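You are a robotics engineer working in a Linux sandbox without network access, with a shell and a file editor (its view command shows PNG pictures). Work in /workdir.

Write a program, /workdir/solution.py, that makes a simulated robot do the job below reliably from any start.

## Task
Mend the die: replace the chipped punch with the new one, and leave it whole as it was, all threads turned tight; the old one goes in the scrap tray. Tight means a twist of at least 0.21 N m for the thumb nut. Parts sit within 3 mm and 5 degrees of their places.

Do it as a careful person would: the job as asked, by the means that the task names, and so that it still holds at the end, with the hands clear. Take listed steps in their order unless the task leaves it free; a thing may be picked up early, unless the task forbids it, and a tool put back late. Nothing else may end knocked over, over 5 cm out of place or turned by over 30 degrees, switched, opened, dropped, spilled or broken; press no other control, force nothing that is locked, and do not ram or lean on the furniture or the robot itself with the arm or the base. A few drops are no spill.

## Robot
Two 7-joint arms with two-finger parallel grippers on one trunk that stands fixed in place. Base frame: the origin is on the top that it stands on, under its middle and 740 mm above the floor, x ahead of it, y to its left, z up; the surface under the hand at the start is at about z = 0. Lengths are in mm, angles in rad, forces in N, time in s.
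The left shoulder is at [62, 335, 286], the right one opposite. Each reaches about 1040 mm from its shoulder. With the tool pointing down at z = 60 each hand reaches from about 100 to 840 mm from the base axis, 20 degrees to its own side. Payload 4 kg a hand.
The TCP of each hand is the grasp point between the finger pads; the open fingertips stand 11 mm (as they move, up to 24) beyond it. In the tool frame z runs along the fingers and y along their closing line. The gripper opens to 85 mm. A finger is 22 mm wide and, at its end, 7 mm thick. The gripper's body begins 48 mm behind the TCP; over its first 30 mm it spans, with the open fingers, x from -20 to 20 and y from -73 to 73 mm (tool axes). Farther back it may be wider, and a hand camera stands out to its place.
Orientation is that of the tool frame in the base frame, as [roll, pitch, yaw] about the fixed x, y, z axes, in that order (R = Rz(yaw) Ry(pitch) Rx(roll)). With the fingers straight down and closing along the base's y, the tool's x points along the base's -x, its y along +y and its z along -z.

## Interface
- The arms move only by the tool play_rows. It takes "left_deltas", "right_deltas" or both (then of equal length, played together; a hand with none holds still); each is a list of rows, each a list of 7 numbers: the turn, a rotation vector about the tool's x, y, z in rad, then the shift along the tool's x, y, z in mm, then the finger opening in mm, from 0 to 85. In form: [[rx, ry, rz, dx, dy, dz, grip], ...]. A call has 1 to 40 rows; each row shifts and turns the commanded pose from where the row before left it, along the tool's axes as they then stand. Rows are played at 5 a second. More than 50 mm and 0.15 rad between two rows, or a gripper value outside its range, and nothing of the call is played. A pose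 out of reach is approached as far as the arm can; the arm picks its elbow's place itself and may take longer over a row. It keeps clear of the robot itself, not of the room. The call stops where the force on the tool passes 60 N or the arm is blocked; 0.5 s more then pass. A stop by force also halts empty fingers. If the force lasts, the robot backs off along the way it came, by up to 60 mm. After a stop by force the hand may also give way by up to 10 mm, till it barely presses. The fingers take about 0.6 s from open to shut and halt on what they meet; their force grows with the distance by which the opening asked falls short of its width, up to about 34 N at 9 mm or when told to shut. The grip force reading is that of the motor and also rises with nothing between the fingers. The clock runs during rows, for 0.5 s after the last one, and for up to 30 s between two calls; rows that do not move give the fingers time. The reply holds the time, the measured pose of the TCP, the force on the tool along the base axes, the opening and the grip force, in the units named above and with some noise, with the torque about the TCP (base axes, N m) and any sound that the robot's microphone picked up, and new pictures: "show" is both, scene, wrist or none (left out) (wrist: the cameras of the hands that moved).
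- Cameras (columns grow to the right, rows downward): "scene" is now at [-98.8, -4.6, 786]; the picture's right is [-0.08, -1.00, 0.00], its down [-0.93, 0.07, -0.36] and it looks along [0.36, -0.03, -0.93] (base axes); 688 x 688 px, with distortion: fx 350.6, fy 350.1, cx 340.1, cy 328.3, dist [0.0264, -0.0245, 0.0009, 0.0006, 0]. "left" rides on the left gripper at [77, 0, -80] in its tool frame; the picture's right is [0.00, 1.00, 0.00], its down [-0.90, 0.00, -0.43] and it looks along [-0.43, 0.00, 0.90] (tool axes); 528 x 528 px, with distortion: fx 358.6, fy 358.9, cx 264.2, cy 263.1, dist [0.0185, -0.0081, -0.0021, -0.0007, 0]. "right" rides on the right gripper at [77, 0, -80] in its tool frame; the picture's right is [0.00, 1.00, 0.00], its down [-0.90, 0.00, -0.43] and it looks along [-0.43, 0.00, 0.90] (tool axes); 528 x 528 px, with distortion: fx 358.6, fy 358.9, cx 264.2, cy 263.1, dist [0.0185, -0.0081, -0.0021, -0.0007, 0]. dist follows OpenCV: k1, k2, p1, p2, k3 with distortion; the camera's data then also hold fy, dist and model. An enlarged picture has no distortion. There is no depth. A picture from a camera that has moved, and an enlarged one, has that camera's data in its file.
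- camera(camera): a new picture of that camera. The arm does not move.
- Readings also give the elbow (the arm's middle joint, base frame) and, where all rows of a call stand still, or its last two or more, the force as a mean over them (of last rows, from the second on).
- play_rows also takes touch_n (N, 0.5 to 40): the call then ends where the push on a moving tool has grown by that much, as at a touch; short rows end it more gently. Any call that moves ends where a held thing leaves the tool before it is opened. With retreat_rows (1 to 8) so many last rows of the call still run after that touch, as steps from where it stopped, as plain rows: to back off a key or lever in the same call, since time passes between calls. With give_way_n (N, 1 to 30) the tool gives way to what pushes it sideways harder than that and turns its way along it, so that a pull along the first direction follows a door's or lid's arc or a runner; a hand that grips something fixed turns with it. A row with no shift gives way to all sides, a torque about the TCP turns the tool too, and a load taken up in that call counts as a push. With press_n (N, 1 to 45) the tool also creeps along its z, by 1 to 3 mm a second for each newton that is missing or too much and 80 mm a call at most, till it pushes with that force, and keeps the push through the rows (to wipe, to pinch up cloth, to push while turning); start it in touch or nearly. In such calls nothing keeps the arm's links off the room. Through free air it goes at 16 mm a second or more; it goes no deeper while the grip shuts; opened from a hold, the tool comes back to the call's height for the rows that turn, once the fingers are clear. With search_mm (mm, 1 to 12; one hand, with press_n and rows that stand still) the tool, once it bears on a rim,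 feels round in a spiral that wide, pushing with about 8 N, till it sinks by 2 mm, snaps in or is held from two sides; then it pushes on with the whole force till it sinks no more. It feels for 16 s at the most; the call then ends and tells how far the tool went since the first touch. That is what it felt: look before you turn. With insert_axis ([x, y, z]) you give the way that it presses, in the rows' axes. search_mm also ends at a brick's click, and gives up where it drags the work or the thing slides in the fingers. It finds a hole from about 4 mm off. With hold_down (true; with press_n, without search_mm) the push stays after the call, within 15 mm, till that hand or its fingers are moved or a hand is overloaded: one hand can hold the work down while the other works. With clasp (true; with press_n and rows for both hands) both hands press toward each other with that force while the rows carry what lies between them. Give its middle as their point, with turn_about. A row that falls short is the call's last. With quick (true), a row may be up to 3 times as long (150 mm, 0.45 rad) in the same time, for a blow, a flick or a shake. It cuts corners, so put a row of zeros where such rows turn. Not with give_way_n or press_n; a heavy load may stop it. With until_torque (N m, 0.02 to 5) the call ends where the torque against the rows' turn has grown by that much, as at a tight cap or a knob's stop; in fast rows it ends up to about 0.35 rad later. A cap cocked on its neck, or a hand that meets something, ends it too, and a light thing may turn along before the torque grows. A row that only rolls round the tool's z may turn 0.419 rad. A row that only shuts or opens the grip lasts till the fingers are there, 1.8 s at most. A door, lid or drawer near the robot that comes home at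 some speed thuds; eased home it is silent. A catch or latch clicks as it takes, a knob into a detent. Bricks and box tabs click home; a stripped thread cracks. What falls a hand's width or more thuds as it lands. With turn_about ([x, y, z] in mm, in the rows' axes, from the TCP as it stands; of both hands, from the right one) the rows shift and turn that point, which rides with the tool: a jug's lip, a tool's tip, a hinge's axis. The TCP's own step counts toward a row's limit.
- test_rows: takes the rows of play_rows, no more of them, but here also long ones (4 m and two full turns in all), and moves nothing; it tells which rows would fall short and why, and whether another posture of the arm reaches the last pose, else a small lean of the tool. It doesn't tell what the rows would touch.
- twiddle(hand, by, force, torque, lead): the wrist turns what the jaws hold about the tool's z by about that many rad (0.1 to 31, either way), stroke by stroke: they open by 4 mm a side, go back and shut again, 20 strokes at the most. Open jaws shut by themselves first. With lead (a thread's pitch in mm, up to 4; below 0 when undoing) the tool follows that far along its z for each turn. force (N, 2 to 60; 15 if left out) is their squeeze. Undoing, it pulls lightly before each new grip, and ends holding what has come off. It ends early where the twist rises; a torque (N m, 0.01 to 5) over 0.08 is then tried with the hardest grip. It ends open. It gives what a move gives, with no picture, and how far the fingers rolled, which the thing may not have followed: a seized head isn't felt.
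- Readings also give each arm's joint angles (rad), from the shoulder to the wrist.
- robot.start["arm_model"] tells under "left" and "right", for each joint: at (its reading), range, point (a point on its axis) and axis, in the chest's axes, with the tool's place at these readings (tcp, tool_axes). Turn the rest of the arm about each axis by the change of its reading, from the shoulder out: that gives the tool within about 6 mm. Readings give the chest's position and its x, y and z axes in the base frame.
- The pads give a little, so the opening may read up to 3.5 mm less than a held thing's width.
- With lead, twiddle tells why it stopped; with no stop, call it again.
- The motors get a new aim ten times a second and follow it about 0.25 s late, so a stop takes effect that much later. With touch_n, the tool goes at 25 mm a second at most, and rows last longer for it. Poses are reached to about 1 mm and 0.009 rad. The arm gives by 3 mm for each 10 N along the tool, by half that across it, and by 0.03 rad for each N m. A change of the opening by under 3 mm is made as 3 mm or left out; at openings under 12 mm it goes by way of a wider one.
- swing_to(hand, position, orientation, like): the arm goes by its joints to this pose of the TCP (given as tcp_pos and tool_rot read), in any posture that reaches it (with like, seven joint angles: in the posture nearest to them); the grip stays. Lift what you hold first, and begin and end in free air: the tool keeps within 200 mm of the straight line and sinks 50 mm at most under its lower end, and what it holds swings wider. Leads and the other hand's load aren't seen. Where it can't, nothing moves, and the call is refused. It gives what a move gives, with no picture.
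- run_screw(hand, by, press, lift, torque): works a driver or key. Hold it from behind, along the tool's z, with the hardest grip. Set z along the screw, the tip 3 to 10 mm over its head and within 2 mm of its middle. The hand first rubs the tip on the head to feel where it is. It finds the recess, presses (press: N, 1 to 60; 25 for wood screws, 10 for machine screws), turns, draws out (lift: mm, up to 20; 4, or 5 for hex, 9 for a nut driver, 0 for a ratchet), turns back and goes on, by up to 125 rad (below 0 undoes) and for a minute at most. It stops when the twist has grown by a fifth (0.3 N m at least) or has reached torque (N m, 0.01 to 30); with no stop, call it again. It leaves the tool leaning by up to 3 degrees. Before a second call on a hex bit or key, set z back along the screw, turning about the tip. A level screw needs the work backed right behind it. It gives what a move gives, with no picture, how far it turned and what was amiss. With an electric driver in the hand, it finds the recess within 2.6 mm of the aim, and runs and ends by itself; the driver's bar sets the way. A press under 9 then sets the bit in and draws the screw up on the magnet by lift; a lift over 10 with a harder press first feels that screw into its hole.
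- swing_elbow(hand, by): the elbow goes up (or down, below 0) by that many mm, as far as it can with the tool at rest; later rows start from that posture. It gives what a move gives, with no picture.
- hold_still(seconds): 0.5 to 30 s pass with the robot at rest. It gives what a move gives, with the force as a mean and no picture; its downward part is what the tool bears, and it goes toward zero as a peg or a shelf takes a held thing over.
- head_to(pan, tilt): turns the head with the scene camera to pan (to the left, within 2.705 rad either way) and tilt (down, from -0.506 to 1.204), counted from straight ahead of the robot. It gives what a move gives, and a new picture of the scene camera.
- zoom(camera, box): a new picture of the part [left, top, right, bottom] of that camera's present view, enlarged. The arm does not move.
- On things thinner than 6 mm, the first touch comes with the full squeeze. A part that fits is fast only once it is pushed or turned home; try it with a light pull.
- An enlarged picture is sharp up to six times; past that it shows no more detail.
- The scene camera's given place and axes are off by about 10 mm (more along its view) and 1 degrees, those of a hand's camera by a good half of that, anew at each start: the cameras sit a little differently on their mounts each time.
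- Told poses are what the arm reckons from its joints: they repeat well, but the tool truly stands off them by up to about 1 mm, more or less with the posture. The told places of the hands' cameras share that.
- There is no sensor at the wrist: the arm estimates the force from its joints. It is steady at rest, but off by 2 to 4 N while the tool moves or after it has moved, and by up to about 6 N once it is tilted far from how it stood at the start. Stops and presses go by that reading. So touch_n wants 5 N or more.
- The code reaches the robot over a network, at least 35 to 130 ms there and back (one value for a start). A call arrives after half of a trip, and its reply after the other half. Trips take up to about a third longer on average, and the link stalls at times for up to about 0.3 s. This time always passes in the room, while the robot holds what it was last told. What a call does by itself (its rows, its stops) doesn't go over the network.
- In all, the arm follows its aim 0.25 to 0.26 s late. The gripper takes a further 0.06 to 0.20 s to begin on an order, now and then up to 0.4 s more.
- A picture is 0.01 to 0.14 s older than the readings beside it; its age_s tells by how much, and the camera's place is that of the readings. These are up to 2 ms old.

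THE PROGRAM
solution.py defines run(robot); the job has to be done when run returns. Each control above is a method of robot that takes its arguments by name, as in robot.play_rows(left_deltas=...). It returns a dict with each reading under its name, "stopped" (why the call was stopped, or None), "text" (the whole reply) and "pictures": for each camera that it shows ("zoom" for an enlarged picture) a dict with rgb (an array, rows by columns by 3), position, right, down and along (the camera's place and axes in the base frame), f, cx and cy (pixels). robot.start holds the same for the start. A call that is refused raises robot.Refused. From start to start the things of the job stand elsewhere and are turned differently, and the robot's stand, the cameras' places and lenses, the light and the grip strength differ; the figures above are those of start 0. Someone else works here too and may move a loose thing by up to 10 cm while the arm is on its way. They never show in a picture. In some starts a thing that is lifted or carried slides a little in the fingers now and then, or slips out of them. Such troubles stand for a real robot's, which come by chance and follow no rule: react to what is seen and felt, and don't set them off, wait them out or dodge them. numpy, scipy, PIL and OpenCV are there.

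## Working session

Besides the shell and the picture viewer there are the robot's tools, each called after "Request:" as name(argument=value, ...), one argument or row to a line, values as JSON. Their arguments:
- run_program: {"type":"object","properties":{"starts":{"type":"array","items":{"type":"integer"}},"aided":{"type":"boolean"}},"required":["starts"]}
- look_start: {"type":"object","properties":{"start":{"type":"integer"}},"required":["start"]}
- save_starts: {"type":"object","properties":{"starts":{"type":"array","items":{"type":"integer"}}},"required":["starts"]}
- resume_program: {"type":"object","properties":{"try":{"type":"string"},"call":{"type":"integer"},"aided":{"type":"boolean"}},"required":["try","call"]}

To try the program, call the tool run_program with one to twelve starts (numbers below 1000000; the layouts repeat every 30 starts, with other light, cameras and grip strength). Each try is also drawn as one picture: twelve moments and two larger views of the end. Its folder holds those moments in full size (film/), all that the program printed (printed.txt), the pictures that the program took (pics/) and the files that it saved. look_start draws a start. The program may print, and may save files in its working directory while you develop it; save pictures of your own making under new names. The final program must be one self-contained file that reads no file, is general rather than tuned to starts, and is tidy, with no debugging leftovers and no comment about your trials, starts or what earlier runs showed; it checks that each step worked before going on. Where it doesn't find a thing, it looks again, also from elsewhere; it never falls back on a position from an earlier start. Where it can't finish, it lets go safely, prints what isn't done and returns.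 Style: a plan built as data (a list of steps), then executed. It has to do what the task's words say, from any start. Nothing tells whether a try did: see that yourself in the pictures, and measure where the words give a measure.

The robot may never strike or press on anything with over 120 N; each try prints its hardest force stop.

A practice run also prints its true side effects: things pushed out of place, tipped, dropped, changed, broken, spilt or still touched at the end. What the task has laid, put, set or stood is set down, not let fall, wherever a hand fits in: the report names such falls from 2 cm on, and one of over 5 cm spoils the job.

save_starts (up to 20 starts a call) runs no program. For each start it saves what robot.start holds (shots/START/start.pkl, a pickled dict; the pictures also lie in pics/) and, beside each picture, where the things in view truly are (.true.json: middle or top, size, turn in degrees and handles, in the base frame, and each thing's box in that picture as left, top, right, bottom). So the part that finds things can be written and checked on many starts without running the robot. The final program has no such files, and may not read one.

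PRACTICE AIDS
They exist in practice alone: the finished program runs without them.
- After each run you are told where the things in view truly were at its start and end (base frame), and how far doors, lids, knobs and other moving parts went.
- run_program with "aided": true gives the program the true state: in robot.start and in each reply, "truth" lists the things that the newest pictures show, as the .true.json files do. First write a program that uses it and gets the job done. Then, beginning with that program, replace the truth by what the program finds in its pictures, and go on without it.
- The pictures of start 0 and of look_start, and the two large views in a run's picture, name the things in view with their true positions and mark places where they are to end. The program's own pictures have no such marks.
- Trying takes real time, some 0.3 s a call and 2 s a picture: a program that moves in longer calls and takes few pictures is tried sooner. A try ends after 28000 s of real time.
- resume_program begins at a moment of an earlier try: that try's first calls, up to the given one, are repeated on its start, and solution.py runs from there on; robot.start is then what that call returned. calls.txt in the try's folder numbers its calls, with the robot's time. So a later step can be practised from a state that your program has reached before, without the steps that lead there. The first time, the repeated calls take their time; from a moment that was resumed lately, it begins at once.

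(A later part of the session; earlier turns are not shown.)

```bash
cd /workdir; cat src/c_bench.py src/d_arm.py
```

```text
# --------------------------------------------------------------------------------------- bench

CELL = 5
FLOOR_PLAN = grid(*(np.arange(low, high, CELL) for low, high in ROOM), [0.]).reshape(
    (ROOM[0][1] - ROOM[0][0]) // CELL, -1, 3)
MATCH = .55         # the least agreement at which a thing counts as seen


class Bench:
    """What is known of the bench and of the things on it."""

    def __init__(self, columns):
        self.die, self.tray, self.rack = Thing('die', DIE), Thing('scrap tray', TRAY), Thing('rack', RACK)
        self.leaflet = Thing('leaflet', LEAFLET, postures=(LEAFLET_STANDING,))
        self.nuts = [Part(name, NUT, (x, 0, NUT_HOME + THREAD), 14, (UPRIGHT, NUT_ON_RIM))
                     for name, x in (('first nut', -POST_X), ('second nut', POST_X))]
        self.plates = [Part('shank plate', SHANK_PLATE, (0, 0, 88), 33),
                       Part('backing plate', BACKING_PLATE, (0, 0, 70), 51)]
        self.old_punch, self.new_punch = (Part(name, solids, (0, 0, 40), 36, (UPRIGHT, PUNCH_LYING))
                                          for name, solids in (('chipped punch', OLD_PUNCH), ('new punch', NEW_PUNCH)))
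        for part in self.nuts + self.plates + [self.old_punch]:
            part.carrier, part.local, part.found = self.die, raised(part.seat, -THREAD * (part in self.nuts)), True
        self.things = [self.die, self.leaflet, self.tray, self.rack,
                       *self.nuts, *self.plates, self.old_punch, self.new_punch]
        self.fixtures = [Thing('mast', MAST, np.eye(4), doubt=3), Thing('pole', POLE, POLE_FOOT, doubt=5),
                         *(Thing('column', COLUMN, pose(foot), doubt=3) for foot in columns)]
        self.top, self.walls = None, []
        self.free = np.zeros(FLOOR_PLAN.shape[:2], bool)

    def __getitem__(self, name):
        return next(thing for thing in self.things if thing.name == name)

    def besides(self, *things):
        """Every known thing but these."""
        return [thing for thing in self.things + self.fixtures if thing.known and thing not in things]

    def group(self, thing):
        """A thing and the parts by which it is also recognised."""
        return [thing] + [part for part in self.nuts + self.plates if part.carrier is thing]

    def trace(self, view):
        """Find the outline of the mat on which the robot stands, and any wall along its long sides."""
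        colours, green = view.rgb[view.lookup(FLOOR_PLAN)[0]] + 1, view.shows(FLOOR_PLAN, 'mat')
        near = green & (np.abs(norm(FLOOR_PLAN, axis=-1) - 100) < 25) & (FLOOR_PLAN[..., 0] > 0)
        if not near.any():
            raise Mishap('the mat is not to be seen')
        usual = np.median(colours[near], axis=0)
        alike = green & (norm(unit(colours) - unit(usual), axis=-1) < .16) & (colours[..., 1] > .5 * usual[1])
        _, labels = cv2.connectedComponents(cv2.morphologyEx(alike.astype(np.uint8), cv2.MORPH_OPEN, np.ones((3, 3))))
        mat = np.isin(labels, labels[near]) & (labels > 0)
        middle, sides, angle = cv2.minAreaRect(FLOOR_PLAN[mat][:, :2].astype(np.float32))
        frame = pose((*middle, 0)) @ spun(np.radians(angle + 90 * (sides[0] < sides[1])))
        self.top, self.walls = Thing('mat', (Solid(max(sides), min(sides), -400, 400),), frame), []
        for angle in (-np.pi / 2, np.pi / 2):
            edge = frame @ spun(angle) @ pose((min(sides) / 2 + 25, 0, 0))
            points = placed(edge, grid([0], np.linspace(-.5, .5, 30) * max(sides), [20, 60, 120, 180, 240]))
            points = points[view.sees(points, self.fixtures)]
            faced = (edge[:3, 3] - view.eye) @ edge[:3, 0] > 60
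            if faced and view.shows(points, 'steel').sum() > max(10, .8 * len(points)):
                self.walls.append(Thing('wall', (Solid(600, 3000, -500, 2000, x=300),), edge, doubt=15))
        self.free[:] = False

    def note_free(self, view):
        """Enter in the floor plan where the view shows bare mat and where it shows something else."""
        cells = FLOOR_PLAN.reshape(-1, 3)
        seen = (view.sees(cells, self.besides()) & (self.top.distance(cells) < 0)).reshape(self.free.shape)
        well_seen = cv2.erode(seen.astype(np.uint8), np.ones((5, 5))) > 0
        self.free = self.free & ~well_seen | seen & view.shows(FLOOR_PLAN, 'mat')

    def seated(self, thing):
        """Whether it is a part that is thought to be in its place on the die."""
        if not (isinstance(thing, Part) and thing.upright and self.die.known):
            return False
        return (np.abs((thing.pose - self.die.pose @ thing.seat)[:3, 3]) < (4, 4, 12)).all()

    def match(self, thing, view, span):
        """Fit a thing to the view near where it is thought to be, and tell how well it agrees."""
        group, twist = self.group(thing), 0 if thing.round else min(.3, span / thing.extent)
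        spans, leeway = [span, span, 0, 0, 0, twist], [3, 3, 0, 0, 0, twist]
        if self.seated(thing):
            thing.pose, spans, leeway = self.die.pose @ thing.seat, np.zeros(6), [1.5, 1.5, .9, 0, 0, .02]
            if thing in self.nuts:
                spans, leeway = [0, 0, 11, 0, 0, 0], [1, 1, 3, 0, 0, 0]
        return fit(view, group, self.besides(*group), spans, leeway)

    def confirm(self, thing, view):
        """Whether the view shows the thing about where it is thought to be; if so, update its pose."""
        before = thing.local
        if self.match(thing, view, 6 + max(view.doubt, thing.doubt)) < MATCH:
            thing.local = before
            return False
        thing.doubt = view.doubt
        return True

    def solitude(self, thing, view):
        """The share of bare mat in what the view shows of the bench close round a thing."""
        cells = FLOOR_PLAN[np.abs(thing.distance(FLOOR_PLAN) - 18) < 8]
        cells = cells[view.sees(cells, self.besides(thing) + [thing])]
        return view.shows(cells, 'mat').mean() if len(cells) > 10 else 1

    @staticmethod
    def clashes(thing, others):
        """Whether the thing would have to cut into another to be there."""
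        points = placed(thing.pose, thing.balls()[:, :3]) if isinstance(thing, Part) else thing.centre[None]
        return any(other.distance(points).min() < -4 for other in others)

    def candidates(self, thing, view):
        """The poses in which the view may show the thing, each as (score, pose)."""
        before, found = thing.pose, []
        group = self.group(thing)
        others = self.besides(*group)
        guesses = [guess for posture in thing.postures for guess in sightings(view, group, others, posture, self.top)]
        if isinstance(thing, Part) and self.die.known:
            guesses.append(self.die.pose @ thing.seat)
        for guess in guesses:
            thing.pose = guess
            score = self.match(thing, view, 6 + thing.breadth / 20)
            score *= min(1, .4 + exposure(view, thing, others)) * min(1, .3 + self.solitude(thing, view))
            flipped = thing.upright and abs(wrapped(heading(thing.pose) - heading(before))) > np.pi / 2
            least = MATCH / 2 if thing is self.leaflet else MATCH       # its edges merge with the wall
            if score > least and (self.seated(thing) or not self.clashes(thing, others)):
                found.append((score, thing.pose @ spun(np.pi * flipped)))
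        thing.pose = before
        return found

    def enter(self, thing, where, doubt):
        """Note that the thing has been seen there, and what it rests on."""
        thing.carrier, thing.local, thing.doubt, thing.found = None, where, doubt, True
        in_tray = (np.abs(placed(inv(self.tray.pose), thing.centre[None])[0, :2]) < (60, 45)).all()
        if self.seated(thing):
            thing.hand_over(self.die)
        elif isinstance(thing, Part) and self.tray.known and in_tray:
            thing.hand_over(self.tray)

    def spot(self, thing, view):
        """Whether the view shows the thing anywhere; if so, update its pose."""
        found = self.candidates(thing, view)
        if found:
            self.enter(thing, max(found, key=lambda each: each[0])[1], view.doubt)
        return bool(found)

    def refresh(self, view):
        """Update whatever stands on the bench by itself and lies well within the view."""
        for thing in self.things:
            if thing.known and thing.carrier is None and thing is not self.leaflet:
                group = self.group(thing)
                others = self.besides(*group)
                if exposure(view, thing, others) > .6 and not self.confirm(thing, view):
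                    if colouring(view, group, others, 'mat') > .2:
                        self.spot(thing, view)
        self.note_free(view)

    def room(self, part, poses):
        """For each pose, the width of the bare strip of mat that would be left round the part."""
        spans = CELL * cv2.distanceTransform(cv2.medianBlur(self.free.astype(np.uint8), 3), cv2.DIST_L2, 5)
        ends = np.linspace(-1, 1, 5) * (part.body.length / 2 - 14) if part.body.width else np.zeros(1)
        points = placed(poses, np.outer(ends, EAST) + 10 * UP)
        cells = np.clip(np.rint((points - FLOOR_PLAN[0, 0])[..., :2] / CELL).astype(int), 0, np.array(spans.shape) - 1)
        others = [thing.distance(points) - thing.doubt for thing in self.besides(part)
                  if isinstance(thing.carrier, (Thing, type(None)))]
        return np.min([spans[cells[..., 0], cells[..., 1]], *others], axis=0).min(-1) - part.breadth / 2

    def spots(self, part, spacing=4):
        """Upright poses on bare mat where the part may be set down, the handiest first."""
        cells = FLOOR_PLAN[::spacing, ::spacing][self.free[::spacing, ::spacing]]
        poses = (pose(cells)[:, None] @ spun(HEADINGS[::2] + heading(self.top.pose))).reshape(-1, 4, 4)
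        room, places = self.room(part, poses), poses[:, :3, 3]
        cost = norm(places - self.die.centre, axis=-1) + 8 * np.maximum(30 - room, 0)
        if self.new_punch.carrier is None and part is not self.new_punch:
            cost += 4 * np.maximum(90 + part.body.length / 2 - norm(places - self.new_punch.centre, axis=-1), 0)
        return ranked(poses, np.where(room > 12, cost, np.inf))[:3600]


# ---------------------------------------------------------------------------------------- arms

ELBOW_UP = np.array([0, .4, 0, 1.6, 0, 1.1, 0])     # a posture with the tool down and the elbow over the arm
LEVELS = (0, 170, 210, 270, 340, 420)               # the heights at which a hand may cross the bench
HOP = np.array([.8, .8, .8, .8, .8, .8, 1.6])       # the most that each joint turns in one swing
MARGINS = np.array([.1, .03, .1, .03, .1, .03, .15])  # what each joint keeps from its ends
TRIAL = .28                                         # the roll over which a twist is felt


def hand_balls(gap):
    """Balls (x, y, z, radius) in the tool frame that cover the gripper, its camera and the wrist."""
    tip, half, balls = fingertip(gap), gap / 2, []
    for side in (-1, 1):
        balls += [(x, side * (half + 4), tip - back, 4.5) for x in (-7, 0, 7) for back in (4.5, 12, 20)]
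        balls += [(x, side * (half + out), tip - back, radius) for x in (-5, 5)
                  for out, back, radius in ((8, 29, 8.5), (15, 39, 10))]
        balls += [(0, side * (half + 19), tip - 53, 16), (0, side * (half / 2 + 36), -50, 18),
                  (0, side * 47, -72, 23), (0, side * (half / 2 + 10), -44, 15), (-36, side * 7, -104, 21)]
    balls += [(58, y, -149, 21) for y in (-29, 0, 29)]
    balls += [(0, 0, -70, 23), (80, 0, -91, 23), (50, 0, -118, 20), (0, 0, -112, 42)]
    return np.array(balls + [(0, 0, z, 47) for z in (-150, -190, -230, -270)])


def hand_on(part):
    """The balls of a hand that shuts on the part or lets go of it."""
    return np.vstack([hand_balls(part.opening), hand_balls(part.breadth)])


def hand_rising(part):
    """The balls of an upright hand on the part, and of the room that it needs to leave upward."""
    return np.vstack([hand_on(part), hand_on(part) - (0, 0, 50, 0)])


def balls_at(frame, balls):
    centres = placed(frame, balls[:, :3])
    return np.concatenate([centres, np.broadcast_to(balls[:, 3:], centres.shape[:-1] + (1,))], -1)


class Chain:
    """The joints of one arm.  Every method takes many postures at once."""

    def __init__(self, model, chest):
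        self.rest_angles, self.limits = np.array(model['at']), np.array(model['range'])
        self.points, self.axes = np.add(model['point'], chest), unit(np.array(model['axis']))
        self.tool = pose(np.add(model['tcp'], chest), turn(turn_of(np.array(model['tool_axes']).T)))
        self.cross = np.cross(np.eye(3), self.axes[:, None])
        self.shoulder = self.points[1]

    def forward(self, angles):
        """The tool's pose, and a point on each joint's axis with the direction of that axis."""
        change = (angles - self.rest_angles)[..., None, None]
        turns = np.eye(3) + np.sin(change) * self.cross + (1 - np.cos(change)) * (self.cross @ self.cross)
        axes, shift, points, directions = np.eye(3), np.zeros(angles.shape[:-1] + (3,)), [], []
        for joint, (point, axis) in enumerate(zip(self.points, self.axes)):
            points.append(axes @ point + shift)
            axes = axes @ turns[..., joint, :, :]
            directions.append(axes @ axis)
            shift = points[-1] - axes @ point
        return pose(shift, axes) @ self.tool, np.stack(points, -2), np.stack(directions, -2)

    def toward(self, angles, goals):
        """One least-motion step of the joints toward the goals, and how far off the tool was."""
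        tool, points, axes = self.forward(angles)
        twist = turn_of(goals[..., :3, :3] @ np.swapaxes(tool[..., :3, :3], -1, -2))
        error = np.concatenate([(goals - tool)[..., :3, 3] / 1000, twist], -1)
        rates = np.concatenate([np.cross(axes, tool[..., None, :3, 3] - points) / 1000, axes], -1)
        step = rates @ np.linalg.solve(np.swapaxes(rates, -1, -2) @ rates + 1e-5 * np.eye(6), error[..., None])
        step = step[..., 0] / np.maximum(1, np.abs(step).max((-1, -2))[..., None] / .4)
        return angles + step, norm(error, axis=-1)

    def reach(self, angles, goals, steps):
        """The postures near these that come nearest to the goals, and whether they get there."""
        for _ in range(steps):
            angles, error = self.toward(angles, goals)
        return angles, error < .004

    def solve(self, goals):
        """The postures with the elbow up that come nearest to the goals, and whether they get there."""
        tool, points, axes = self.forward(ELBOW_UP)
        wrists = goals[..., :3, 3] - norm(points[5] - tool[:3, 3]) * goals[..., :3, 2]
        swing = wrapped(bearing(wrists - points[1]) - bearing(points[5] - points[1]))
        angles = np.zeros(swing.shape + (7,)) + ELBOW_UP
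        angles[..., 0] += swing * np.sign(axes[0, 2])
        angles[..., 6] += (heading(goals) - heading(tool) - swing) * np.sign(axes[6, 2])
        angles, reached = self.reach(angles, goals, 12)
        return wrapped(angles), reached

    def trail(self, angles, path):
        """The postures in which the arm follows a path from this one, as far as it can."""
        postures = []
        for goal in path:
            angles, reached = self.reach(angles, goal, 3)
            if not reached:
                break
            postures.append(angles)
        return np.reshape(postures, (-1, 7))

    def aloft(self, bearings, radius):
        """Poses of a tool that points down, high over the bench at these bearings from the shoulder."""
        places = self.shoulder + radius * (turn(np.outer(bearings, UP)) @ EAST) + 100 * UP
        return pose(places, pointing(bearings - np.pi / 2))

    def hops(self, first, last, radius):
        """Postures that lead from first to last in short swings: directly, or round the shoulder at this radius."""
        corners = np.array([first, last])
        if radius:
            between = self.solve(self.aloft(bearing(self.forward(corners)[1][:, 5] - self.shoulder), radius))[0]
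            between[:, 6] = corners[:, 6]
            corners = np.array([first, *between, last])
        legs = [np.linspace(a, b, int(np.max(np.abs(b - a) / HOP)) + 2)[1:] for a, b in zip(corners, corners[1:])]
        return np.vstack([first, *legs])

    def balls(self, angles, carried):
        """Balls that cover the arm's links and what is given in the tool's frame."""
        tool, points, _ = self.forward(angles)
        shoulder, elbow, wrist = (points[..., joint, None, :] for joint in (1, 3, 5))
        centres = np.concatenate([shoulder + (elbow - shoulder) * np.linspace(0, 1, 9)[:, None],
                                  elbow + (wrist - elbow) * np.linspace(0, 1, 7)[1:, None]], -2)
        links = np.concatenate([centres, np.full(centres.shape[:-1] + (1,), 54.)], -1)
        return np.concatenate([links, balls_at(tool, carried)], -2)

    def slack(self, angles):
        """How far each joint is from its ends, and the elbow and the wrist from being straight, beyond a margin."""
        spare = np.minimum(angles - self.limits[:, 0], self.limits[:, 1] - angles)
        return np.concatenate([spare - MARGINS, angles[..., [3, 5]] - .3], -1)

    def strain(self, angles, start):
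        """A cost for having little slack; it is infinite with none, unless there was no more at the start."""
        slack = self.slack(angles)
        cost = 100 * np.maximum(.22 - slack[..., :7], 0).sum(-1) + 60 * np.maximum(.5 - slack[..., 7:].min(-1), 0)
        return np.where((slack > np.minimum(self.slack(start) - .05, 0)).all(-1), cost, np.inf)


def clearances(balls, obstacles):
    """For each set of balls, its distance from the bench and from each obstacle."""
    centres, radii = balls[..., 3:, :3], balls[..., 3:, 3]
    gaps = [centres[..., 2]] + [thing.distance(centres) - thing.doubt for thing in obstacles]
    return np.stack([(gap - radii).min(-1) for gap in gaps], -1)


def line(start, end, pace=30):
    """The poses that lead straight from start to end, one for each row."""
    way, twist = (end - start)[:3, 3], turn_of(start[:3, :3].T @ end[:3, :3])
    count = int(max(norm(way) / pace, norm(twist) / .13)) + 1
    share = np.arange(1, count + 1)[:, None] / count
    return pose(start[:3, 3] + share * way, start[:3, :3] @ turn(share * twist))


class Link:
    """The robot's controls, and its newest readings."""

    def __init__(self, robot):
        self.robot, self.readings = robot, dict(robot.start)

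    def call(self, control, **arguments):
        try:
            reply = getattr(self.robot, control)(**arguments)
        except self.robot.Refused as refusal:
            raise NoWay(f'{control} was refused: {refusal}') from None
        self.readings.update(reply)
        return reply


class Arm:
    """One arm with its gripper and its camera."""
    known = True

    def __init__(self, link, name):
        self.link, self.name = link, name
        self.chain = Chain(link.readings['arm_model'][name], link.readings['chest position'])
        self.camera = Camera(name, link.readings['pictures'][name], 15, self)
        self.upper_arm = Thing('upper arm', (rod(120, 345, 700),), pose(self.chain.shoulder * (1, 1, 0)))    # at rest
        self.grip = self.opening = 85.
        self.load, self.resting = None, False

    def reading(self, what):
        return np.array(self.link.readings[f'{self.name}_{what}'], float)

    @property
    def pose(self):
        return pose(self.reading('tcp_pos'), Rotation.from_euler('xyz', self.reading('tool_rot')).as_matrix())

    @property
    def angles(self):
        return self.reading('joint angles')

    def carried(self):
        """The balls of the hand and of what it holds, in the tool's frame."""
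        hand = hand_balls(self.reading('finger_gap'))
        return np.vstack([hand, balls_at(self.load.local, self.load.balls())]) if self.load else hand

    def balls(self):
        links = self.chain.balls(self.angles, np.zeros((0, 4)))
        return np.vstack([links, balls_at(self.pose, hand_balls(self.reading('finger_gap')))])

    def shape(self):
        """The arm as obstacles to the other one."""
        tool, points, _ = self.chain.forward(self.angles)
        things = [Thing('hand', (rod(220, -190, 30), rod(110, -360, -190)), tool, doubt=10)]
        for start, end in (points[[1, 3]], points[[3, 5]]):
            along = unit(end - start)
            side = unit(np.cross(along, EAST + .1 * NORTH))
            frame = pose(start, np.column_stack([side, np.cross(along, side), along]))
            things.append(Thing('link', (rod(116, 30, norm(end - start) + 50),), frame, doubt=5))
        return things

    # Planning

    def hazard(self, postures, carried, obstacles, least=0.):
        """A cost for each posture that grows near obstacles; it is infinite within the least distance."""
        cost = self.chain.strain(postures, self.angles)
        able = np.isfinite(cost)
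        gaps = clearances(self.chain.balls(postures[able], carried), obstacles)
        cost[able] += np.where((gaps > least).all(-1), (np.clip(25 - gaps, 0, 25) ** 2).sum(-1) / 25, np.inf)
        return cost

    def leeway(self, carried, obstacles):
        """The least distances to keep from here on: none, or a little less than the arm has already."""
        return np.minimum(clearances(self.chain.balls(self.angles, carried), obstacles) - 1.5, 0)

    def rate(self, goals, carried, obstacles):
        """The cost of standing at each goal; it is infinite where that cannot be."""
        postures, reached = self.chain.solve(goals)
        cost = np.full(len(goals), np.inf)
        cost[reached] = self.hazard(postures[reached], carried, obstacles) + 2 * np.abs(postures[reached, 6])
        return cost

    def blind(self, goals, points, obstacles):
        """For each goal, whether something would stand between the hand's camera and the point."""
        eyes = (goals @ self.camera.mount)[:, :3, 3]
        return np.any([thing.hides(eyes, points) for thing in obstacles], axis=0)

    def route(self, goal, obstacles):
        """The best way to the goal: a pose to rise to, postures to swing through, a pose to descend from."""
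        start, carried, chain = self.pose, self.carried(), self.chain
        least, options = self.leeway(carried, obstacles), []
        for radii in ((None,), (170, 250, 340, 450)):
            for level in sorted({max(level, min(start[2, 3], goal[2, 3])) for level in LEVELS}):
                out, over = (raised(end, max(level - end[2, 3], 0)) for end in (start, goal))
                up, down = line(start, out, 20), np.concatenate([[over], line(over, goal, 20)])
                rise, fall = chain.trail(self.angles, up), chain.trail(chain.solve(over)[0], down)
                for radius in radii if len(rise) == len(up) and len(fall) == len(down) else ():
                    hops = chain.hops(rise[-1], fall[0], radius)
                    postures = np.vstack([rise, *np.linspace(hops[:-1], hops[1:], 16, axis=1), fall])
                    times = .01 + np.abs(np.diff(postures, axis=0)).max(-1)
                    cost = times @ (3 + self.hazard(postures[1:], carried, obstacles, least))
                    if np.isfinite(cost):
                        options.append((cost, out, hops[1:-1], over))
            if options and min(option[0] for option in options) < 40:
                break
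        if not options:
            raise NoWay(f'the {self.name} arm finds no way there')
        return min(options, key=lambda option: option[0])[1:]

    def rows(self, path):
        """The rows that lead along the path; what rounding takes from one is made up in the next."""
        rows, reached = [], self.pose
        for goal in path:
            step = inv(reached) @ goal
            twist, shift = np.round(turn_of(step[:3, :3]), 3), np.round(step[:3, 3], 1)
            reached = reached @ pose(shift, turn(twist))
            rows.append([*twist.tolist(), *shift.tolist(), self.grip])
        return rows

    def accepts(self, path):
        """Whether the robot itself finds that it can follow the path."""
        chosen = np.unique(np.linspace(0, len(path) - 1, 40).round().astype(int))
        reply = self.link.call('test_rows', **{f'{self.name}_deltas': self.rows(path[chosen])})
        return 'fall short' not in reply['text']

    def free_roll(self, way, carried, obstacles):
        """How far the tool can roll about its axis from here, this way round (1 or -1)."""
        path = self.pose @ spun(way * np.arange(1, 66) / 10)
        costs = self.hazard(self.chain.trail(self.angles, path), carried, obstacles, self.leeway(carried, obstacles))
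        count = np.argmax(np.append(np.isinf(costs), True))
        while count > 0 and not self.accepts(path[:count]):
            count = max(count - 3, 0)
        return count / 10

    # Moving

    def play(self, rows, **options):
        """Play any number of rows.  Returns why they were stopped, if they were."""
        self.resting = False
        for first in range(0, len(rows), 40):
            reply = self.link.call('play_rows', **{f'{self.name}_deltas': rows[first:first + 40]}, **options)
            if reply['stopped']:
                return reply['stopped']
        return None

    def still(self, count=1):
        return [[0, 0, 0, 0, 0, 0, self.grip]] * count

    def follow(self, path):
        stopped = self.play(self.rows(path) + self.still())
        if stopped:
            raise Mishap(f'the {self.name} arm was stopped: {stopped}')

    def move(self, goal, pace=20):
        self.follow(line(self.pose, goal, pace))

    def approach(self, goal):
        """Go straight to the goal, ready to stop at a touch."""
        if self.play(self.rows(line(self.pose, goal, 5)), touch_n=12):
            raise Mishap(f'the {self.name} hand met something')

    def align(self, goal):
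        """Go to a goal nearby and trim until the arm reports itself there."""
        for _ in range(4):
            self.move(goal)
            off = inv(self.pose) @ goal
            if norm(off[:2, 3]) < .45 and abs(off[2, 3]) < .7 and norm(turn_of(off[:3, :3])) < .008:
                return

    def feel(self, height, force, pace=2.):
        """Go straight up or down by this height, slowly, unless the tool meets that force first."""
        return self.play(self.rows(line(self.pose, raised(self.pose, height), pace)), touch_n=force)

    def swing(self, goal, posture):
        self.resting = False
        reply = self.link.call('swing_to', hand=self.name, position=goal[:3, 3].tolist(), like=posture.tolist(),
                               orientation=Rotation.from_matrix(goal[:3, :3]).as_euler('xyz').tolist())
        if reply['stopped']:
            raise Mishap(f'the {self.name} arm was stopped: {reply["stopped"]}')

    def travel(self, goals, obstacles, ends):
        """Go through free air to the first goal from which the hand can go on to its end; tell which it is."""
        for number, (goal, end) in enumerate(zip(goals[:6], ends)):
            try:
                out, hops, over = self.route(goal, obstacles)
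                if out[2, 3] > self.pose[2, 3] + 2:
                    self.move(out, pace=30)
                for posture in hops:
                    self.swing(self.chain.forward(posture)[0], posture)
                self.swing(over, self.chain.solve(over)[0])
            except NoWay:
                continue
            if self.accepts(np.concatenate([line(over, goal), line(goal, end)])):
                if over[2, 3] > goal[2, 3] + 2:
                    self.move(goal, pace=30)
                return number
        raise NoWay(f'the {self.name} arm finds no way there')

    def open(self, gap):
        self.grip = self.opening = float(gap)
        self.play(self.still(1))

    def resistance(self):
        """The torque against a short roll, with the friction of the arm's own joints in it."""
        torques = []
        for _ in range(4):
            self.roll(TRIAL / 4, pace=TRIAL / 7, rest=0)
            torques.append(self.reading('ft_torque')[2])
        return np.mean(torques[1:])

    def shut(self, part):
        self.grip = 0.
        self.play(self.still(1))
        self.play(self.still(2))
        if not self.grips(part):
            raise Mishap(f'the fingers did not close on the {part.name}')

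    def grips(self, part):
        return -5 < self.reading('finger_gap') - part.breadth < 3

    def roll(self, angle, rise=0., pace=.2, rest=1, **options):
        """Roll about the tool's axis while drawing back along it."""
        count = int(abs(angle) / pace) + 1
        marks = np.round(np.linspace(0, -rise, count + 1), 1)
        rows = [[0, 0, angle / count, 0, 0, float(step), self.grip] for step in np.diff(marks).round(1)]
        return self.play(rows + self.still(rest), **options)
```

```bash
cd /workdir; cat src/e_shop.py
```

```text
# ------------------------------------------------------------------------------------- looking

SAFE = 145          # at this height a fingertip or a part's foot clears all but the leaflet


def hovers(ends, level):
    """The poses over these from which a hand comes down: safely high or, for want of room, a little behind."""
    return raised(ends, SAFE - level), raised(ends, min(SAFE - level, 60)) @ pose(-30 * UP)


class Shop:
    """The robot at its bench: how it gets about, looks, and finds things."""

    def __init__(self, robot):
        self.link = Link(robot)
        self.arms = [Arm(self.link, name) for name in ('right', 'left')]    # the one at work comes first
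        self.head = None
        self.bench = Bench([arm.chain.points[0] * (1, 1, 0) for arm in self.arms])

    # Getting about

    def other(self, arm):
        return self.arms[self.arms[0] is arm]

    def obstacles(self, arm, *ignored):
        """What is in the arm's way even when the other one rests."""
        loads = [each.load for each in self.arms]
        return self.bench.besides(*ignored, *loads) + self.bench.walls + [self.other(arm).upper_arm]

    def around(self, arm, *ignored):
        """What is in the arm's way just now."""
        return self.obstacles(arm, *ignored) + self.other(arm).shape()

    def travel(self, arm, goals):
        arm.travel(goals, self.around(arm), goals)

    def get_over(self, arm, ends, level):
        """Bring the hand over one of these poses, at which a part's foot is at this level; tell which."""
        above, behind = hovers(ends, level)
        try:
            return arm.travel(above, self.around(arm), ends)
        except NoWay:
            return arm.travel(behind, self.around(arm), ends)

    def rest(self, arm):
        """Take the arm up, and as far out to its own side as there is room."""
        if not arm.resting:
            outward, radii = grid(np.radians(np.arange(-70, 91, 10)), [260, 330]).T
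            goals = arm.chain.aloft(outward * np.sign(arm.chain.shoulder[1]), radii[:, None])
            self.travel(arm, ranked(goals, arm.rate(goals, arm.carried(), self.around(arm)) - 30 * outward))
            arm.resting = True

    def rest_both(self):
        for arm in self.arms:
            self.rest(arm)

    def engage(self, arm):
        """Make this arm the one at work."""
        self.arms.sort(key=lambda each: each is not arm)
        self.rest(self.arms[1])
        if not arm.camera.calibrated:
            self.calibrate(arm)

    # Looking

    def view(self, camera, point=None, radius=None):
        """What the camera sees: everything, or a ball round a point."""
        box = [0, 0, camera.size, camera.size] if point is None else camera.box(point, radius)
        picture = self.link.call('zoom', camera=camera.name, box=box)['pictures']['zoom']
        return View(picture, camera, np.vstack([arm.balls() for arm in self.arms]))

    def lookouts(self, arm, point, offset=(-10, 0, 165), wanted=None, ignored=()):
        """Poses of the tool that have the point in sight and at this offset, with their costs."""
        headings, leans = grid(HEADINGS, np.radians([0, 20, -20, 40, -40])).T
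        goals = pose(point, pointing(headings, leans)) @ pose(np.negative(offset))
        costs = arm.rate(goals, arm.carried(), self.obstacles(arm)) + 80 * np.abs(leans)
        if wanted is not None:
            costs += 60 * np.abs(wrapped(headings - wanted))
        return goals, np.where(arm.blind(goals, point, self.obstacles(arm, *ignored)), np.inf, costs)

    def look_at(self, point, ignored=()):
        """Bring the camera of one hand over the point, and tell which arm it is."""
        options = [(arm, *self.lookouts(arm, point, ignored=ignored)) for arm in self.arms]
        options.sort(key=lambda option: option[2].min() + 100 * (option[0] is not self.arms[0]))
        for arm, goals, costs in options:
            if np.isfinite(costs).any():
                self.engage(arm)
                try:
                    self.travel(arm, ranked(goals, costs))
                    return arm
                except NoWay:
                    continue
        raise NoWay('neither hand can look there')

    def calibrate(self, arm):
        """Find how the hand's camera truly sits, from four views of the die."""
        bench, die, views, places = self.bench, self.bench.die, [], []
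        outward = bearing(die.centre - arm.chain.shoulder) - np.pi / 2
        arm.open(85)
        for swing, offset in ((-2.3, (-10, 40, 170)), (-.8, (-10, -50, 110)), (.8, (-10, 50, 170)), (2.3, (-10, -40, 110))):
            self.travel(arm, ranked(*self.lookouts(arm, die.centre + 80 * UP, offset, outward + swing, bench.things)))
            views.append(self.view(arm.camera))
            if bench.match(die, views[-1], 30) < MATCH / 2 and not bench.spot(die, views[-1]):
                die.lose()
                raise Mishap('the die is not where it was')
            places.append(die.pose[:2, 3])
        rows = np.vstack([np.hstack([np.eye(2), -view.pose[:2, :3]]) for view in views])
        shifts = np.linalg.lstsq(rows, np.ravel(np.subtract(places, places[-1])), rcond=.1)[0]
        die.pose = pose((*shifts[:2], 0)) @ die.pose
        for view in views:
            view.pose, view.doubt = view.pose @ pose(shifts[2:]), 1
        group = bench.group(die)
        settle(views, group, bench.besides(*group), pose(die.centre), [5, 5, 0, 0, 0, .05],
               [5, 5, 5, .012, .012, .012], reaches=(4, 3, 3, 2, 2, 1.2, .8, .8))
        if min(agreement(view, group, bench.besides(*group)) for view in views) < MATCH:
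            raise Mishap(f'the views from the {arm.name} hand do not agree')
        arm.camera.adopt(views[0], doubt=1)
        for view in views:
            bench.refresh(view)
        die.doubt = 1

    def overlook(self, view):
        """Take from a view of the head's camera the bench and the large things on it."""
        bench = self.bench
        bench.trace(view)
        for thing in (bench.die, bench.leaflet, bench.tray, bench.rack):
            if not thing.known or thing.doubt >= view.doubt:
                bench.spot(thing, view)
        bench.note_free(view)

    def survey(self):
        """Take the arms out of the picture and look over the whole bench."""
        self.rest_both()
        self.overlook(self.view(self.head))

    def look_round(self):
        """Get a first idea of the bench."""
        self.head = Camera('scene', self.link.call('head_to', pan=0, tilt=1.2)['pictures']['scene'], doubt=25)
        self.overlook(self.view(self.head))
        self.survey()

    def take_stock(self):
        """Measure the die from nearby, and set the head's picture of the bench right by it."""
        die = self.bench.die
        self.find(die)
        self.engage(min(self.arms, key=lambda arm: abs(norm((die.centre - arm.chain.shoulder)[:2]) - 440)))
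        self.rest_both()
        view, measured = self.view(self.head, die.centre, die.extent + 30), die.pose
        if self.bench.confirm(die, view):
            view.pose = pose((measured - die.pose)[:3, 3]) @ view.pose
            self.head.adopt(view, doubt=10)
            die.pose, die.doubt = measured, 1
        self.overlook(self.view(self.head))

    def locate(self, arm, thing):
        """Measure a thing with the hand's camera.  One that has been moved calls for a new plan."""
        before, doubt = thing.pose, thing.doubt
        view = self.view(arm.camera, thing.centre, thing.extent + 12 + doubt)
        if not self.bench.confirm(thing, view):
            if not self.bench.spot(thing, self.view(arm.camera)):
                thing.lose()
                raise Mishap(f'the {thing.name} is not where it was')
        if norm((thing.pose - before)[:3, 3]) > 12 + doubt or norm((thing.pose - before)[:3, 2]) > .5:
            raise Mishap(f'the {thing.name} has moved')
        return view

    def inspect(self, thing):
        """Go and measure a thing, and what stands near it."""
        arm = self.look_at(thing.centre + 15 * UP, self.bench.group(thing))
        self.locate(arm, thing)
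        self.bench.refresh(self.view(arm.camera))

    def searches(self, thing):
        """Sets of views in which to look for a thing: from the head, then from the hands all over the bench."""
        top, last = self.bench.top, thing.centre if thing.doubt else self.bench.die.centre
        if thing.doubt:
            yield from self.sweep([last])
        self.rest_both()
        yield [self.view(self.head, point, 260) for point in tiling(top, 300)]
        points = tiling(top, 200)
        yield from self.sweep(ranked(points, norm(points - last, axis=-1)))

    def sweep(self, points):
        for point in points:
            try:
                arm = self.look_at(point * (1, 1, 0) + 40 * UP, self.bench.things)
            except NoWay:
                continue
            view = self.view(arm.camera)
            self.bench.refresh(view)
            yield [view]

    def verify(self, thing):
        """Whether a close look shows the thing where it is thought to be, or leads to it; if not, forget it."""
        for _ in range(3):
            try:
                self.inspect(thing)
                return True
            except Mishap:
                if not thing.known:
                    break
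        thing.lose()
        return False

    def find(self, thing):
        """Make sure that it is known where the thing is."""
        tried = []
        for views in self.searches(thing) if not thing.known else ():
            found = [(*each, view.doubt) for view in views for each in self.bench.candidates(thing, view)]
            for _, where, doubt in sorted(found, key=lambda each: -each[0]):
                if all(np.abs((where - other)[:3, 2:] * (30, 1)).max() > doubt + 5 for other in tried):
                    tried.append(where)
                    self.bench.enter(thing, where, doubt)
                    if self.verify(thing):
                        return
        if not thing.known:
            raise Mishap(f'the {thing.name} is nowhere to be seen')


def tiling(top, spacing):
    """Points that are spread evenly over the bench, about this far apart."""
    sides = top.body.length, top.body.width
    counts = [int(np.ceil(side / spacing)) for side in sides]
    return placed(top.pose, grid(*(side * ((np.arange(count) + .5) / count - .5) for side, count in zip(sides, counts)), [0]))
```

```bash
cd /workdir; cat src/f_job.py
```

```text
# ------------------------------------------------------------------------------------ handling

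LEANS = np.radians([0, 15, -15, 30, -30, 45, -45, 60, -60])
PROBES = [(0, 0), (0, 0), (1, 0), (-1, 0), (0, 1), (0, -1), (2, 0), (-2, 0), (1.2, 1.2), (-1.2, -1.2), (1.2, -1.2), (-1.2, 1.2)]
TIGHT = .25         # N m: the least twist that a nut has to be felt to hold
LEAD = PITCH / (2 * np.pi)


class Job(Shop):
    """What the hands do."""

    def __init__(self, robot):
        super().__init__(robot)
        self.tries = Counter()      # how often each hand and lean has been tried in the present step

    # Choosing a hold

    def rate_holds(self, arm, part, tools, places):
        """The cost of each pose of the tool with the part in its place: there, over it, and for seeing it."""
        hand, obstacles = hand_on(part), self.obstacles(arm, part)
        screens = [thing for thing in obstacles if thing is not self.bench.die]
        tops = placed(places, (part.body.top + 3) * UP[None])[:, 0]
        costs = np.where(arm.blind(raised(tools, 40), tops, screens), np.inf, arm.rate(tools, hand, obstacles))
        able = np.isfinite(costs)
        if able.any():
            above, behind = (np.where(arm.blind(over, tops[able], screens), np.inf, arm.rate(over, hand, obstacles))
                             for over in hovers(tools[able], places[0, 2, 3]))
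            costs[able] += np.minimum(above, behind + 40)
        return costs

    def placings(self, arm, part, hold, targets):
        """The targets at which the arm can let go of the part held thus, best first; the least cost; the drop."""
        for drop, first in itertools.product((1, 6, 11), range(0, len(targets), 240)):
            some = targets[first:first + 240]
            costs = self.rate_holds(arm, part, raised(some @ inv(hold), drop), some) + np.arange(len(some)) / 8
            if np.isfinite(costs).any():
                return ranked(some, costs), costs.min() + first / 8 + 20 * drop, drop
        return targets[:0], np.inf, 0

    def holds(self, part, targets):
        """The ways (arm, lean, grasps) to take the part so that it can be brought to a target, best first."""
        options, best = [], np.inf
        for lean, arm in itertools.product(LEANS, self.arms):
            cost = 300 * abs(lean) + 40 * (arm is not self.arms[0]) + 50 * self.tries[arm.name, lean]
            if cost < best:
                grasps = part.grasps(lean)
                costs = self.rate_holds(arm, part, grasps, np.broadcast_to(part.pose, grasps.shape))
                for alike in [costs < np.inf] if part.round else np.diag(costs < np.inf):
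                    if alike.any():
                        costs[alike] += self.placings(arm, part, inv(grasps[alike][0]) @ part.pose, targets)[1]
                if np.isfinite(costs).any():
                    options.append((cost + costs.min(), arm, lean, ranked(grasps, costs)))
                    best = min(best, options[-1][0])
        return [option[1:] for option in sorted(options, key=lambda option: option[0])]

    def stopover(self, part, targets):
        """A place on the bench to which one hold brings the part and from which another takes it on."""
        start, spots = part.pose, self.bench.spots(part, spacing=10)
        postures = sorted(part.postures, key=lambda posture: abs(posture[2, 2] - start[2, 2]))
        for spot, posture in itertools.product(spots[7 * self.tries.total()::5][:120], postures):
            part.pose = spot @ posture
            onward = self.holds(part, targets)
            part.pose = start
            if onward and self.holds(part, part.turnings(spot @ posture)):
                return part.turnings(spot @ posture)
        raise NoWay(f'no hold brings the {part.name} there')

    # Taking up

    def hover(self, arm, part, grasps):
        """Bring the open hand over the part, and measure it from there."""
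        self.engage(arm)
        arm.open(part.opening)
        self.get_over(arm, grasps, part.pose[2, 3])
        if part.carrier is self.bench.die:
            self.locate(arm, part.carrier)
        self.locate(arm, part)

    def straddle(self, arm, part, lean=0.):
        """From over the part, lower the open fingers to either side of it."""
        lift = (part.body.top - part.body.bottom if part.upright else part.breadth) + 14
        arm.approach(raised(part.grasp_like(arm.pose, lean), lift))
        self.locate(arm, part)
        grasp = part.grasp_like(arm.pose, lean)
        arm.align(raised(grasp, lift))
        if arm.feel(grasp[2, 3] - arm.pose[2, 3], 8, pace=3):
            if arm.pose[2, 3] > grasp[2, 3] + 3:
                raise Mishap(f'the fingers met something at the {part.name}')
            arm.move(raised(arm.pose, 2))

    def draw(self, arm, part, force):
        """Lift the gripped part clear, and tell whether it came; one that holds fast is left where it is."""
        start, carrier = arm.pose, part.carrier
        part.hand_over(arm)
        arm.load = part
        if arm.feel(6, force, pace=1) or arm.feel(part.entry if carrier else 10, force + 6, pace=3):
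            if arm.grips(part):
                arm.move(start)
                part.hand_over(carrier)
                arm.load = None
                return False
        self.check_grip(arm)
        return True

    def take(self, part, targets):
        """Take the part up with a hold that suits one of the targets."""
        for arm, lean, grasps in self.holds(part, targets):
            self.tries[arm.name, lean] += 1
            try:
                self.hover(arm, part, grasps)
            except NoWay:
                continue
            self.straddle(arm, part, lean)
            arm.shut(part)
            if not self.draw(arm, part, 20):
                raise Mishap(f'the {part.name} is stuck')
            return
        raise NoWay(f'neither hand gets at the {part.name}')

    # Putting down

    @staticmethod
    def check_grip(arm):
        if not arm.grips(arm.load):
            raise Mishap(f'the {arm.load.name} has slipped out of the fingers')

    def check_hold(self, arm):
        """Measure how the part lies in the fingers, where it may have slid."""
        self.check_grip(arm)
        part, before = arm.load, arm.load.local
        view = self.view(arm.camera, part.centre, part.extent + 10)
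        spans, leeway = [12, 0, 12, 0, .35, 0], [2, 1.5, 1.5, .01, .05, .01]
        if fit(view, [part], self.bench.besides(part), spans, leeway, arm.pose[:3, :3]) < .7 * MATCH:
            part.local = before
            raise Mishap(f'it is not clear how the {part.name} lies in the fingers')

    def look_below(self, arm, carrier, target):
        """Check the place where the held part is to go; a plate is held aside for that."""
        part, over = arm.load, arm.pose
        if part.body.width:
            point = (carrier.pose @ target if carrier else target)[:3, 3]
            offsets = [(0, side, over[2, 3] - point[2]) for side in (-70, 70)]
            goals, costs = zip(*(self.lookouts(arm, point, offset, heading(over), self.bench.things) for offset in offsets))
            self.travel(arm, ranked(np.concatenate(goals), np.concatenate(costs)))
        if carrier:
            self.locate(arm, carrier)
        else:
            self.bench.refresh(self.view(arm.camera))
            if self.bench.room(part, target[None])[0] < 6:
                raise Mishap(f'there is no room for the {part.name} after all')
        if part.body.width:
            self.travel(arm, over[None])

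    def lower(self, arm, carrier, target, drop):
        """Lower the held part until it rests at the target, which is given in the carrier's frame."""
        part, fitting = arm.load, carrier is self.bench.die
        entry = part.entry if fitting else 12 + drop

        def goal():
            return (carrier.pose @ target if carrier else target) @ inv(part.local)

        self.check_hold(arm)
        arm.approach(raised(goal(), entry))
        for probe in PROBES if fitting else PROBES[:2]:
            self.check_hold(arm)
            arm.align(raised(goal() @ pose((*probe, 0)), entry))
            touched = arm.feel(goal()[2, 3] - 8 - arm.pose[2, 3], 6)
            self.check_grip(arm)
            if touched and arm.pose[2, 3] < goal()[2, 3] + drop + 2:
                return
            arm.move(raised(arm.pose, goal()[2, 3] + entry - arm.pose[2, 3]), pace=6)
        raise Mishap(f'the {part.name} does not go down')

    def put(self, arm, carrier, targets):
        """Put the held part down at one of the targets, and see that it is there."""
        part = arm.load
        self.check_hold(arm)
        targets, _, drop = self.placings(arm, part, part.local, targets)
        if not len(targets):
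            raise NoWay(f'the {part.name} cannot be put there as it is held')
        target = targets[self.get_over(arm, raised(targets @ inv(part.local), drop), targets[0, 2, 3])]
        target = inv(carrier.pose) @ target if carrier else target
        self.look_below(arm, carrier, target)
        self.lower(arm, carrier, target, drop)
        arm.open(part.opening)
        arm.load, part.carrier, part.local, part.doubt = None, carrier, target, 1
        arm.move(raised(arm.pose, 45), pace=10)
        self.locate(arm, part)

    def bring(self, part, carrier):
        """See to it that the part is on the die, in the tray or, with no carrier, on the bench."""
        bench = self.bench
        for thing in (bench.die, carrier or bench.die, part):
            self.find(thing)
        if part.carrier is carrier:
            return
        if part.carrier not in self.arms:
            if part.doubt > 2:
                self.inspect(part)
            if not self.holds(part, self.targets(part, carrier)):
                spots = self.stopover(part, self.targets(part, carrier))
                self.take(part, spots)
                self.put(part.carrier, None, spots)
            self.take(part, self.targets(part, carrier))
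        self.put(part.carrier, carrier, self.targets(part, carrier))

    def targets(self, part, carrier):
        """The poses in which the part may be put on this carrier."""
        if carrier is None:
            return self.bench.spots(part)
        if carrier is self.bench.die:
            return part.turnings(carrier.pose @ part.seat)
        return np.concatenate([part.turnings(carrier.pose @ pose((x, 0, TRAY_FLOOR))) for x in (0, -20, 20)])

    # Turning nuts

    def reach_nut(self, nut):
        """Set the fingers of the hand that has most room to turn on either side of the nut."""
        options = []
        for arm in self.arms:
            grasps = nut.grasps(0.)
            costs = arm.rate(grasps, hand_rising(nut), self.obstacles(arm, nut))
            free = np.isfinite(costs)
            room = sum(np.cumprod([np.roll(free, way * step) for step in range(12)], axis=0).sum(0) for way in (1, -1))
            merit = room.max() - 3 * (arm is not self.arms[0]) - 6 * self.tries[arm.name, 0]
            options.append((merit, arm, ranked(grasps, costs - 20 * room)))
        for _, arm, grasps in sorted(options, key=lambda option: -option[0]):
            self.tries[arm.name, 0] += 1
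            try:
                self.hover(arm, nut, grasps)
            except NoWay:
                continue
            self.straddle(arm, nut)
            return arm
        raise NoWay(f'neither hand gets at the {nut.name}')

    def strokes(self, nut, way):
        """Set the open hand at the nut for stroke after stroke.  Yields the arm, the nut's height and the stroke."""
        arm = self.reach_nut(nut)
        back, forth = (arm.free_roll(each, hand_rising(nut), self.around(arm, nut)) for each in (-way, way))
        back, stroke = min(back, 6), min(back + forth, 6)
        if stroke < 2.4 * TRIAL:
            raise Mishap(f'there is no room to turn the {nut.name}')
        start = heading(arm.pose) + way * back
        for _ in range(int(2 * THREAD / LEAD / stroke)):
            if arm.roll(-way * back):
                raise Mishap(f'the {arm.name} hand met something')
            self.locate(arm, nut)
            arm.align(nut.grasp_like(arm.pose))
            yield arm, nut.local[2, 3] - NUT_HOME, stroke
            back = wrapped(way * (start - heading(arm.pose)) - 3) + 3

    def unscrew(self, nut):
        """Turn the nut up its stud until a light pull takes it off."""
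        for arm, height, stroke in self.strokes(nut, -1):
            rise = min(stroke * LEAD, max(THREAD - height, 0))
            arm.shut(nut)
            arm.roll(-stroke, rise)
            nut.pose = raised(nut.pose, rise)
            if height + rise > THREAD - 2.5 and self.draw(arm, nut, 8):
                return
            arm.open(nut.opening)
        raise Mishap(f'the {nut.name} does not come off')

    def screw_down(self, nut):
        """Turn the nut down its stud until it sits on the plate and holds a twist, twice running."""
        tight = False
        for arm, height, stroke in self.strokes(nut, 1):
            nearly_home = height - stroke * LEAD < 3
            angle = min(stroke - 2 * TRIAL * nearly_home, 2 * TRIAL if tight else np.inf)
            sink = min(angle * LEAD, max(height, 0))
            arm.shut(nut)
            arm.roll(angle, -sink, pace=.1 if nearly_home else .2, until_torque=2.5 * TIGHT)
            nut.pose = raised(nut.pose, -sink)
            held = arm.resistance() if nearly_home else 0
            arm.open(nut.opening)
            was_tight, tight = tight, nearly_home and held - arm.resistance() > TIGHT
            if was_tight and tight and height < 3.5:
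                arm.move(raised(arm.pose, 45), pace=10)
                self.locate(arm, nut)
                return
        raise Mishap(f'the {nut.name} does not come tight')

    # Steps

    def take_off(self, part):
        self.find(self.bench.die)
        self.find(part)
        if part in self.bench.nuts and part.carrier is self.bench.die:
            self.unscrew(part)
        self.bring(part, None)

    def scrap(self, part):
        self.bring(part, self.bench.tray)

    def put_on(self, part):
        self.bring(part, self.bench.die)
        if part in self.bench.nuts:
            self.screw_down(part)

    def set_aside(self, arm):
        """Put what the hand holds on the bench, upright if that can be done."""
        part = arm.load
        for posture in part.postures:
            try:
                return self.put(arm, None, self.bench.spots(part) @ posture)
            except NoWay:
                continue
        raise NoWay(f'there is no place for the {part.name}')

    def recover(self, put_down):
        """After a mishap, free the hands and raise them; what is still held may be put on the bench."""
        for arm in self.arms:
            if arm.load and not arm.grips(arm.load):
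                arm.load.lose()
                arm.load = None
            if not arm.load and arm.grip != arm.opening:
                arm.open(arm.opening)
            if arm.pose[2, 3] < SAFE + 25:
                arm.feel(SAFE + 30 - arm.pose[2, 3], 20, pace=5)
            if arm.load and put_down:
                self.set_aside(arm)

    def start_afresh(self, things):
        """Empty the hands, look at the bench anew and doubt what is known of these things."""
        self.recover(put_down=True)
        for thing in things:
            if thing.carrier is None:
                thing.lose()
        if self.head:
            self.survey()

    def perform(self, action, things):
        """Do one step, trying again after each mishap.  Tells whether it is done."""
        self.tries.clear()
        last = None
        for attempt in range(12):
            try:
                if attempt % 4 == 3:
                    self.start_afresh(things)
                elif attempt:
                    self.recover(put_down=isinstance(last, NoWay))
                action(self, *things)
                return True
            except Mishap as mishap:
                print(f'  {mishap}')
                last = mishap
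        return False

    def give_up(self):
        """Put down what is held and take the hands away, as far as that can be done."""
        for put_down in (True, True, False):
            try:
                self.recover(put_down)
                self.rest_both()
                return
            except Mishap as mishap:
                print(f'  {mishap}')


# ---------------------------------------------------------------------------------------- plan

PLAN = [
    ('look round', Job.look_round),
    ('take stock of the bench', Job.take_stock),
    ('find the scrap tray', Job.find, 'scrap tray'),
    ('find the new punch', Job.find, 'new punch'),
    ('unscrew the first nut', Job.take_off, 'first nut'),
    ('unscrew the second nut', Job.take_off, 'second nut'),
    ('lift off the shank plate', Job.take_off, 'shank plate'),
    ('lift off the backing plate', Job.take_off, 'backing plate'),
    ('put the chipped punch in the scrap tray', Job.scrap, 'chipped punch'),
    ('put in the new punch', Job.put_on, 'new punch'),
    ('put back the backing plate', Job.put_on, 'backing plate'),
    ('put back the shank plate', Job.put_on, 'shank plate'),
    ('screw the first nut on tight', Job.put_on, 'first nut'),
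    ('screw the second nut on tight', Job.put_on, 'second nut'),
    ('take the hands away', Job.rest_both),
]


def run(robot):
    job = Job(robot)
    for number, (text, action, *names) in enumerate(PLAN):
        print(text)
        if not job.perform(action, [job.bench[name] for name in names]):
            job.give_up()
            print('Not done: ' + '; '.join(step[0] for step in PLAN[number:]) + '.')
            return
    print('The die is mended.')
```

```bash
cd /workdir; pkill -f "xargs -P2"; pkill -f dev/mock.py; cat dev/build.sh dev/all.sh; cat dev/rec_tail.py; export OMP_NUM_THREADS=1 OPENBLAS_NUM_THREADS=1; dev/build.sh; time dev/all.sh /tmp/t0a.txt -t0 2 3; cut -c1-250 /tmp/t0a.txt
```

```text
#!/bin/sh
cd /workdir
if [ "$1" = final ]; then cat src/[a-z]_*.py > solution.py; else cat src/[a-z]_*.py dev/rec_tail.py > solution.py; fi
python3 -m py_compile solution.py && wc -l solution.py
#!/bin/bash
# usage: all.sh OUT flags seeds...
export OMP_NUM_THREADS=1 OPENBLAS_NUM_THREADS=1; cd /workdir; out=$1; fl=$2; shift 2
printf '%s\n' "$@" | xargs -P2 -I{} python3 dev/mock.py {} $fl > $out 2>&1


# ---- DEV RECORDER
import pickle as _pk, time as _time, traceback as _tb, sys as _sys
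class _Rec:
    def __init__(s, robot):
        s.r, s.Refused, s.start = robot, robot.Refused, robot.start
        s.f = open('rec.pkl', 'wb'); s.log = open('log.txt', 'w'); s.n = 0; s.t = 0; s.t0 = _time.time()
        s.dump('start', {}, robot.start)
    def dump(s, name, k, r):
        if isinstance(r, dict):
            r = dict(r); r['pictures'] = {c: {**p, 'rgb': (p['rgb'].shape, int(p['rgb'].sum()))} for c, p in r.get('pictures', {}).items()}
        _pk.dump((name, k, r), s.f); s.f.flush()
    def __getattr__(s, name):
        def call(**k):
            s.n += 1; fr = _sys._getframe(2); st = []
            while fr and fr.f_code.co_name != 'perform': st.append(fr.f_code.co_name); fr = fr.f_back
            try: r = getattr(s.r, name)(**k)
            except s.Refused as e:
                s.dump(name, k, str(e)); s.log.write('%d %s REFUSED %s\n' % (s.n, name, e)); raise
            s.dump(name, k, r); s.t = r.get('t', s.t)
            h = k.get('hand') or next((x[:-7] for x in k if x.endswith('_deltas')), None); x = ''
            if h and h + '_tcp_pos' in r:
                x = '%s %s rot %s F %s tz %s gap %s gf %s' % (h[0], *(np.round(r[h + '_' + w], 2).tolist() for w in ('tcp_pos', 'tool_rot', 'contact_force')), r[h + '_ft_torque'][2], r[h + '_finger_gap'], r[h + '_grip_force'])
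            if name == 'test_rows': x = r['text'][:150]
            if name == 'zoom': x = '%s %s' % (k['camera'], k['box'])
            snd = ' '.join(l for l in r['text'].splitlines() if 'sound' in l or 'heard' in l)
            s.log.write('%d t%.1f R%.0f %s [%s] %s %s %s\n' % (s.n, s.t, _time.time() - s.t0, name, '<'.join(st[:4]), x, r['stopped'] or '', snd)); s.log.flush()
            return r
        return call
_run, _print = run, print
def run(robot):
    global print
    rec = _Rec(robot)
    def print(*a): _print('[%d t%.0f]' % (rec.n, rec.t), *a, flush=True); rec.log.write('## ' + ' '.join(map(str, a)) + '\n')
    _run(rec)
1811 solution.py
3 ok [] t 1224 real 90 {'zoom': 139, 'swing': 85, 'test': 56, 'play': 426} [] []
2 ok [] t 1496 real 90 {'zoom': 165, 'swing': 104, 'test': 52, 'play': 650} [] []
real	1m31.069s
user	2m53.819s
sys	0m4.530s
```

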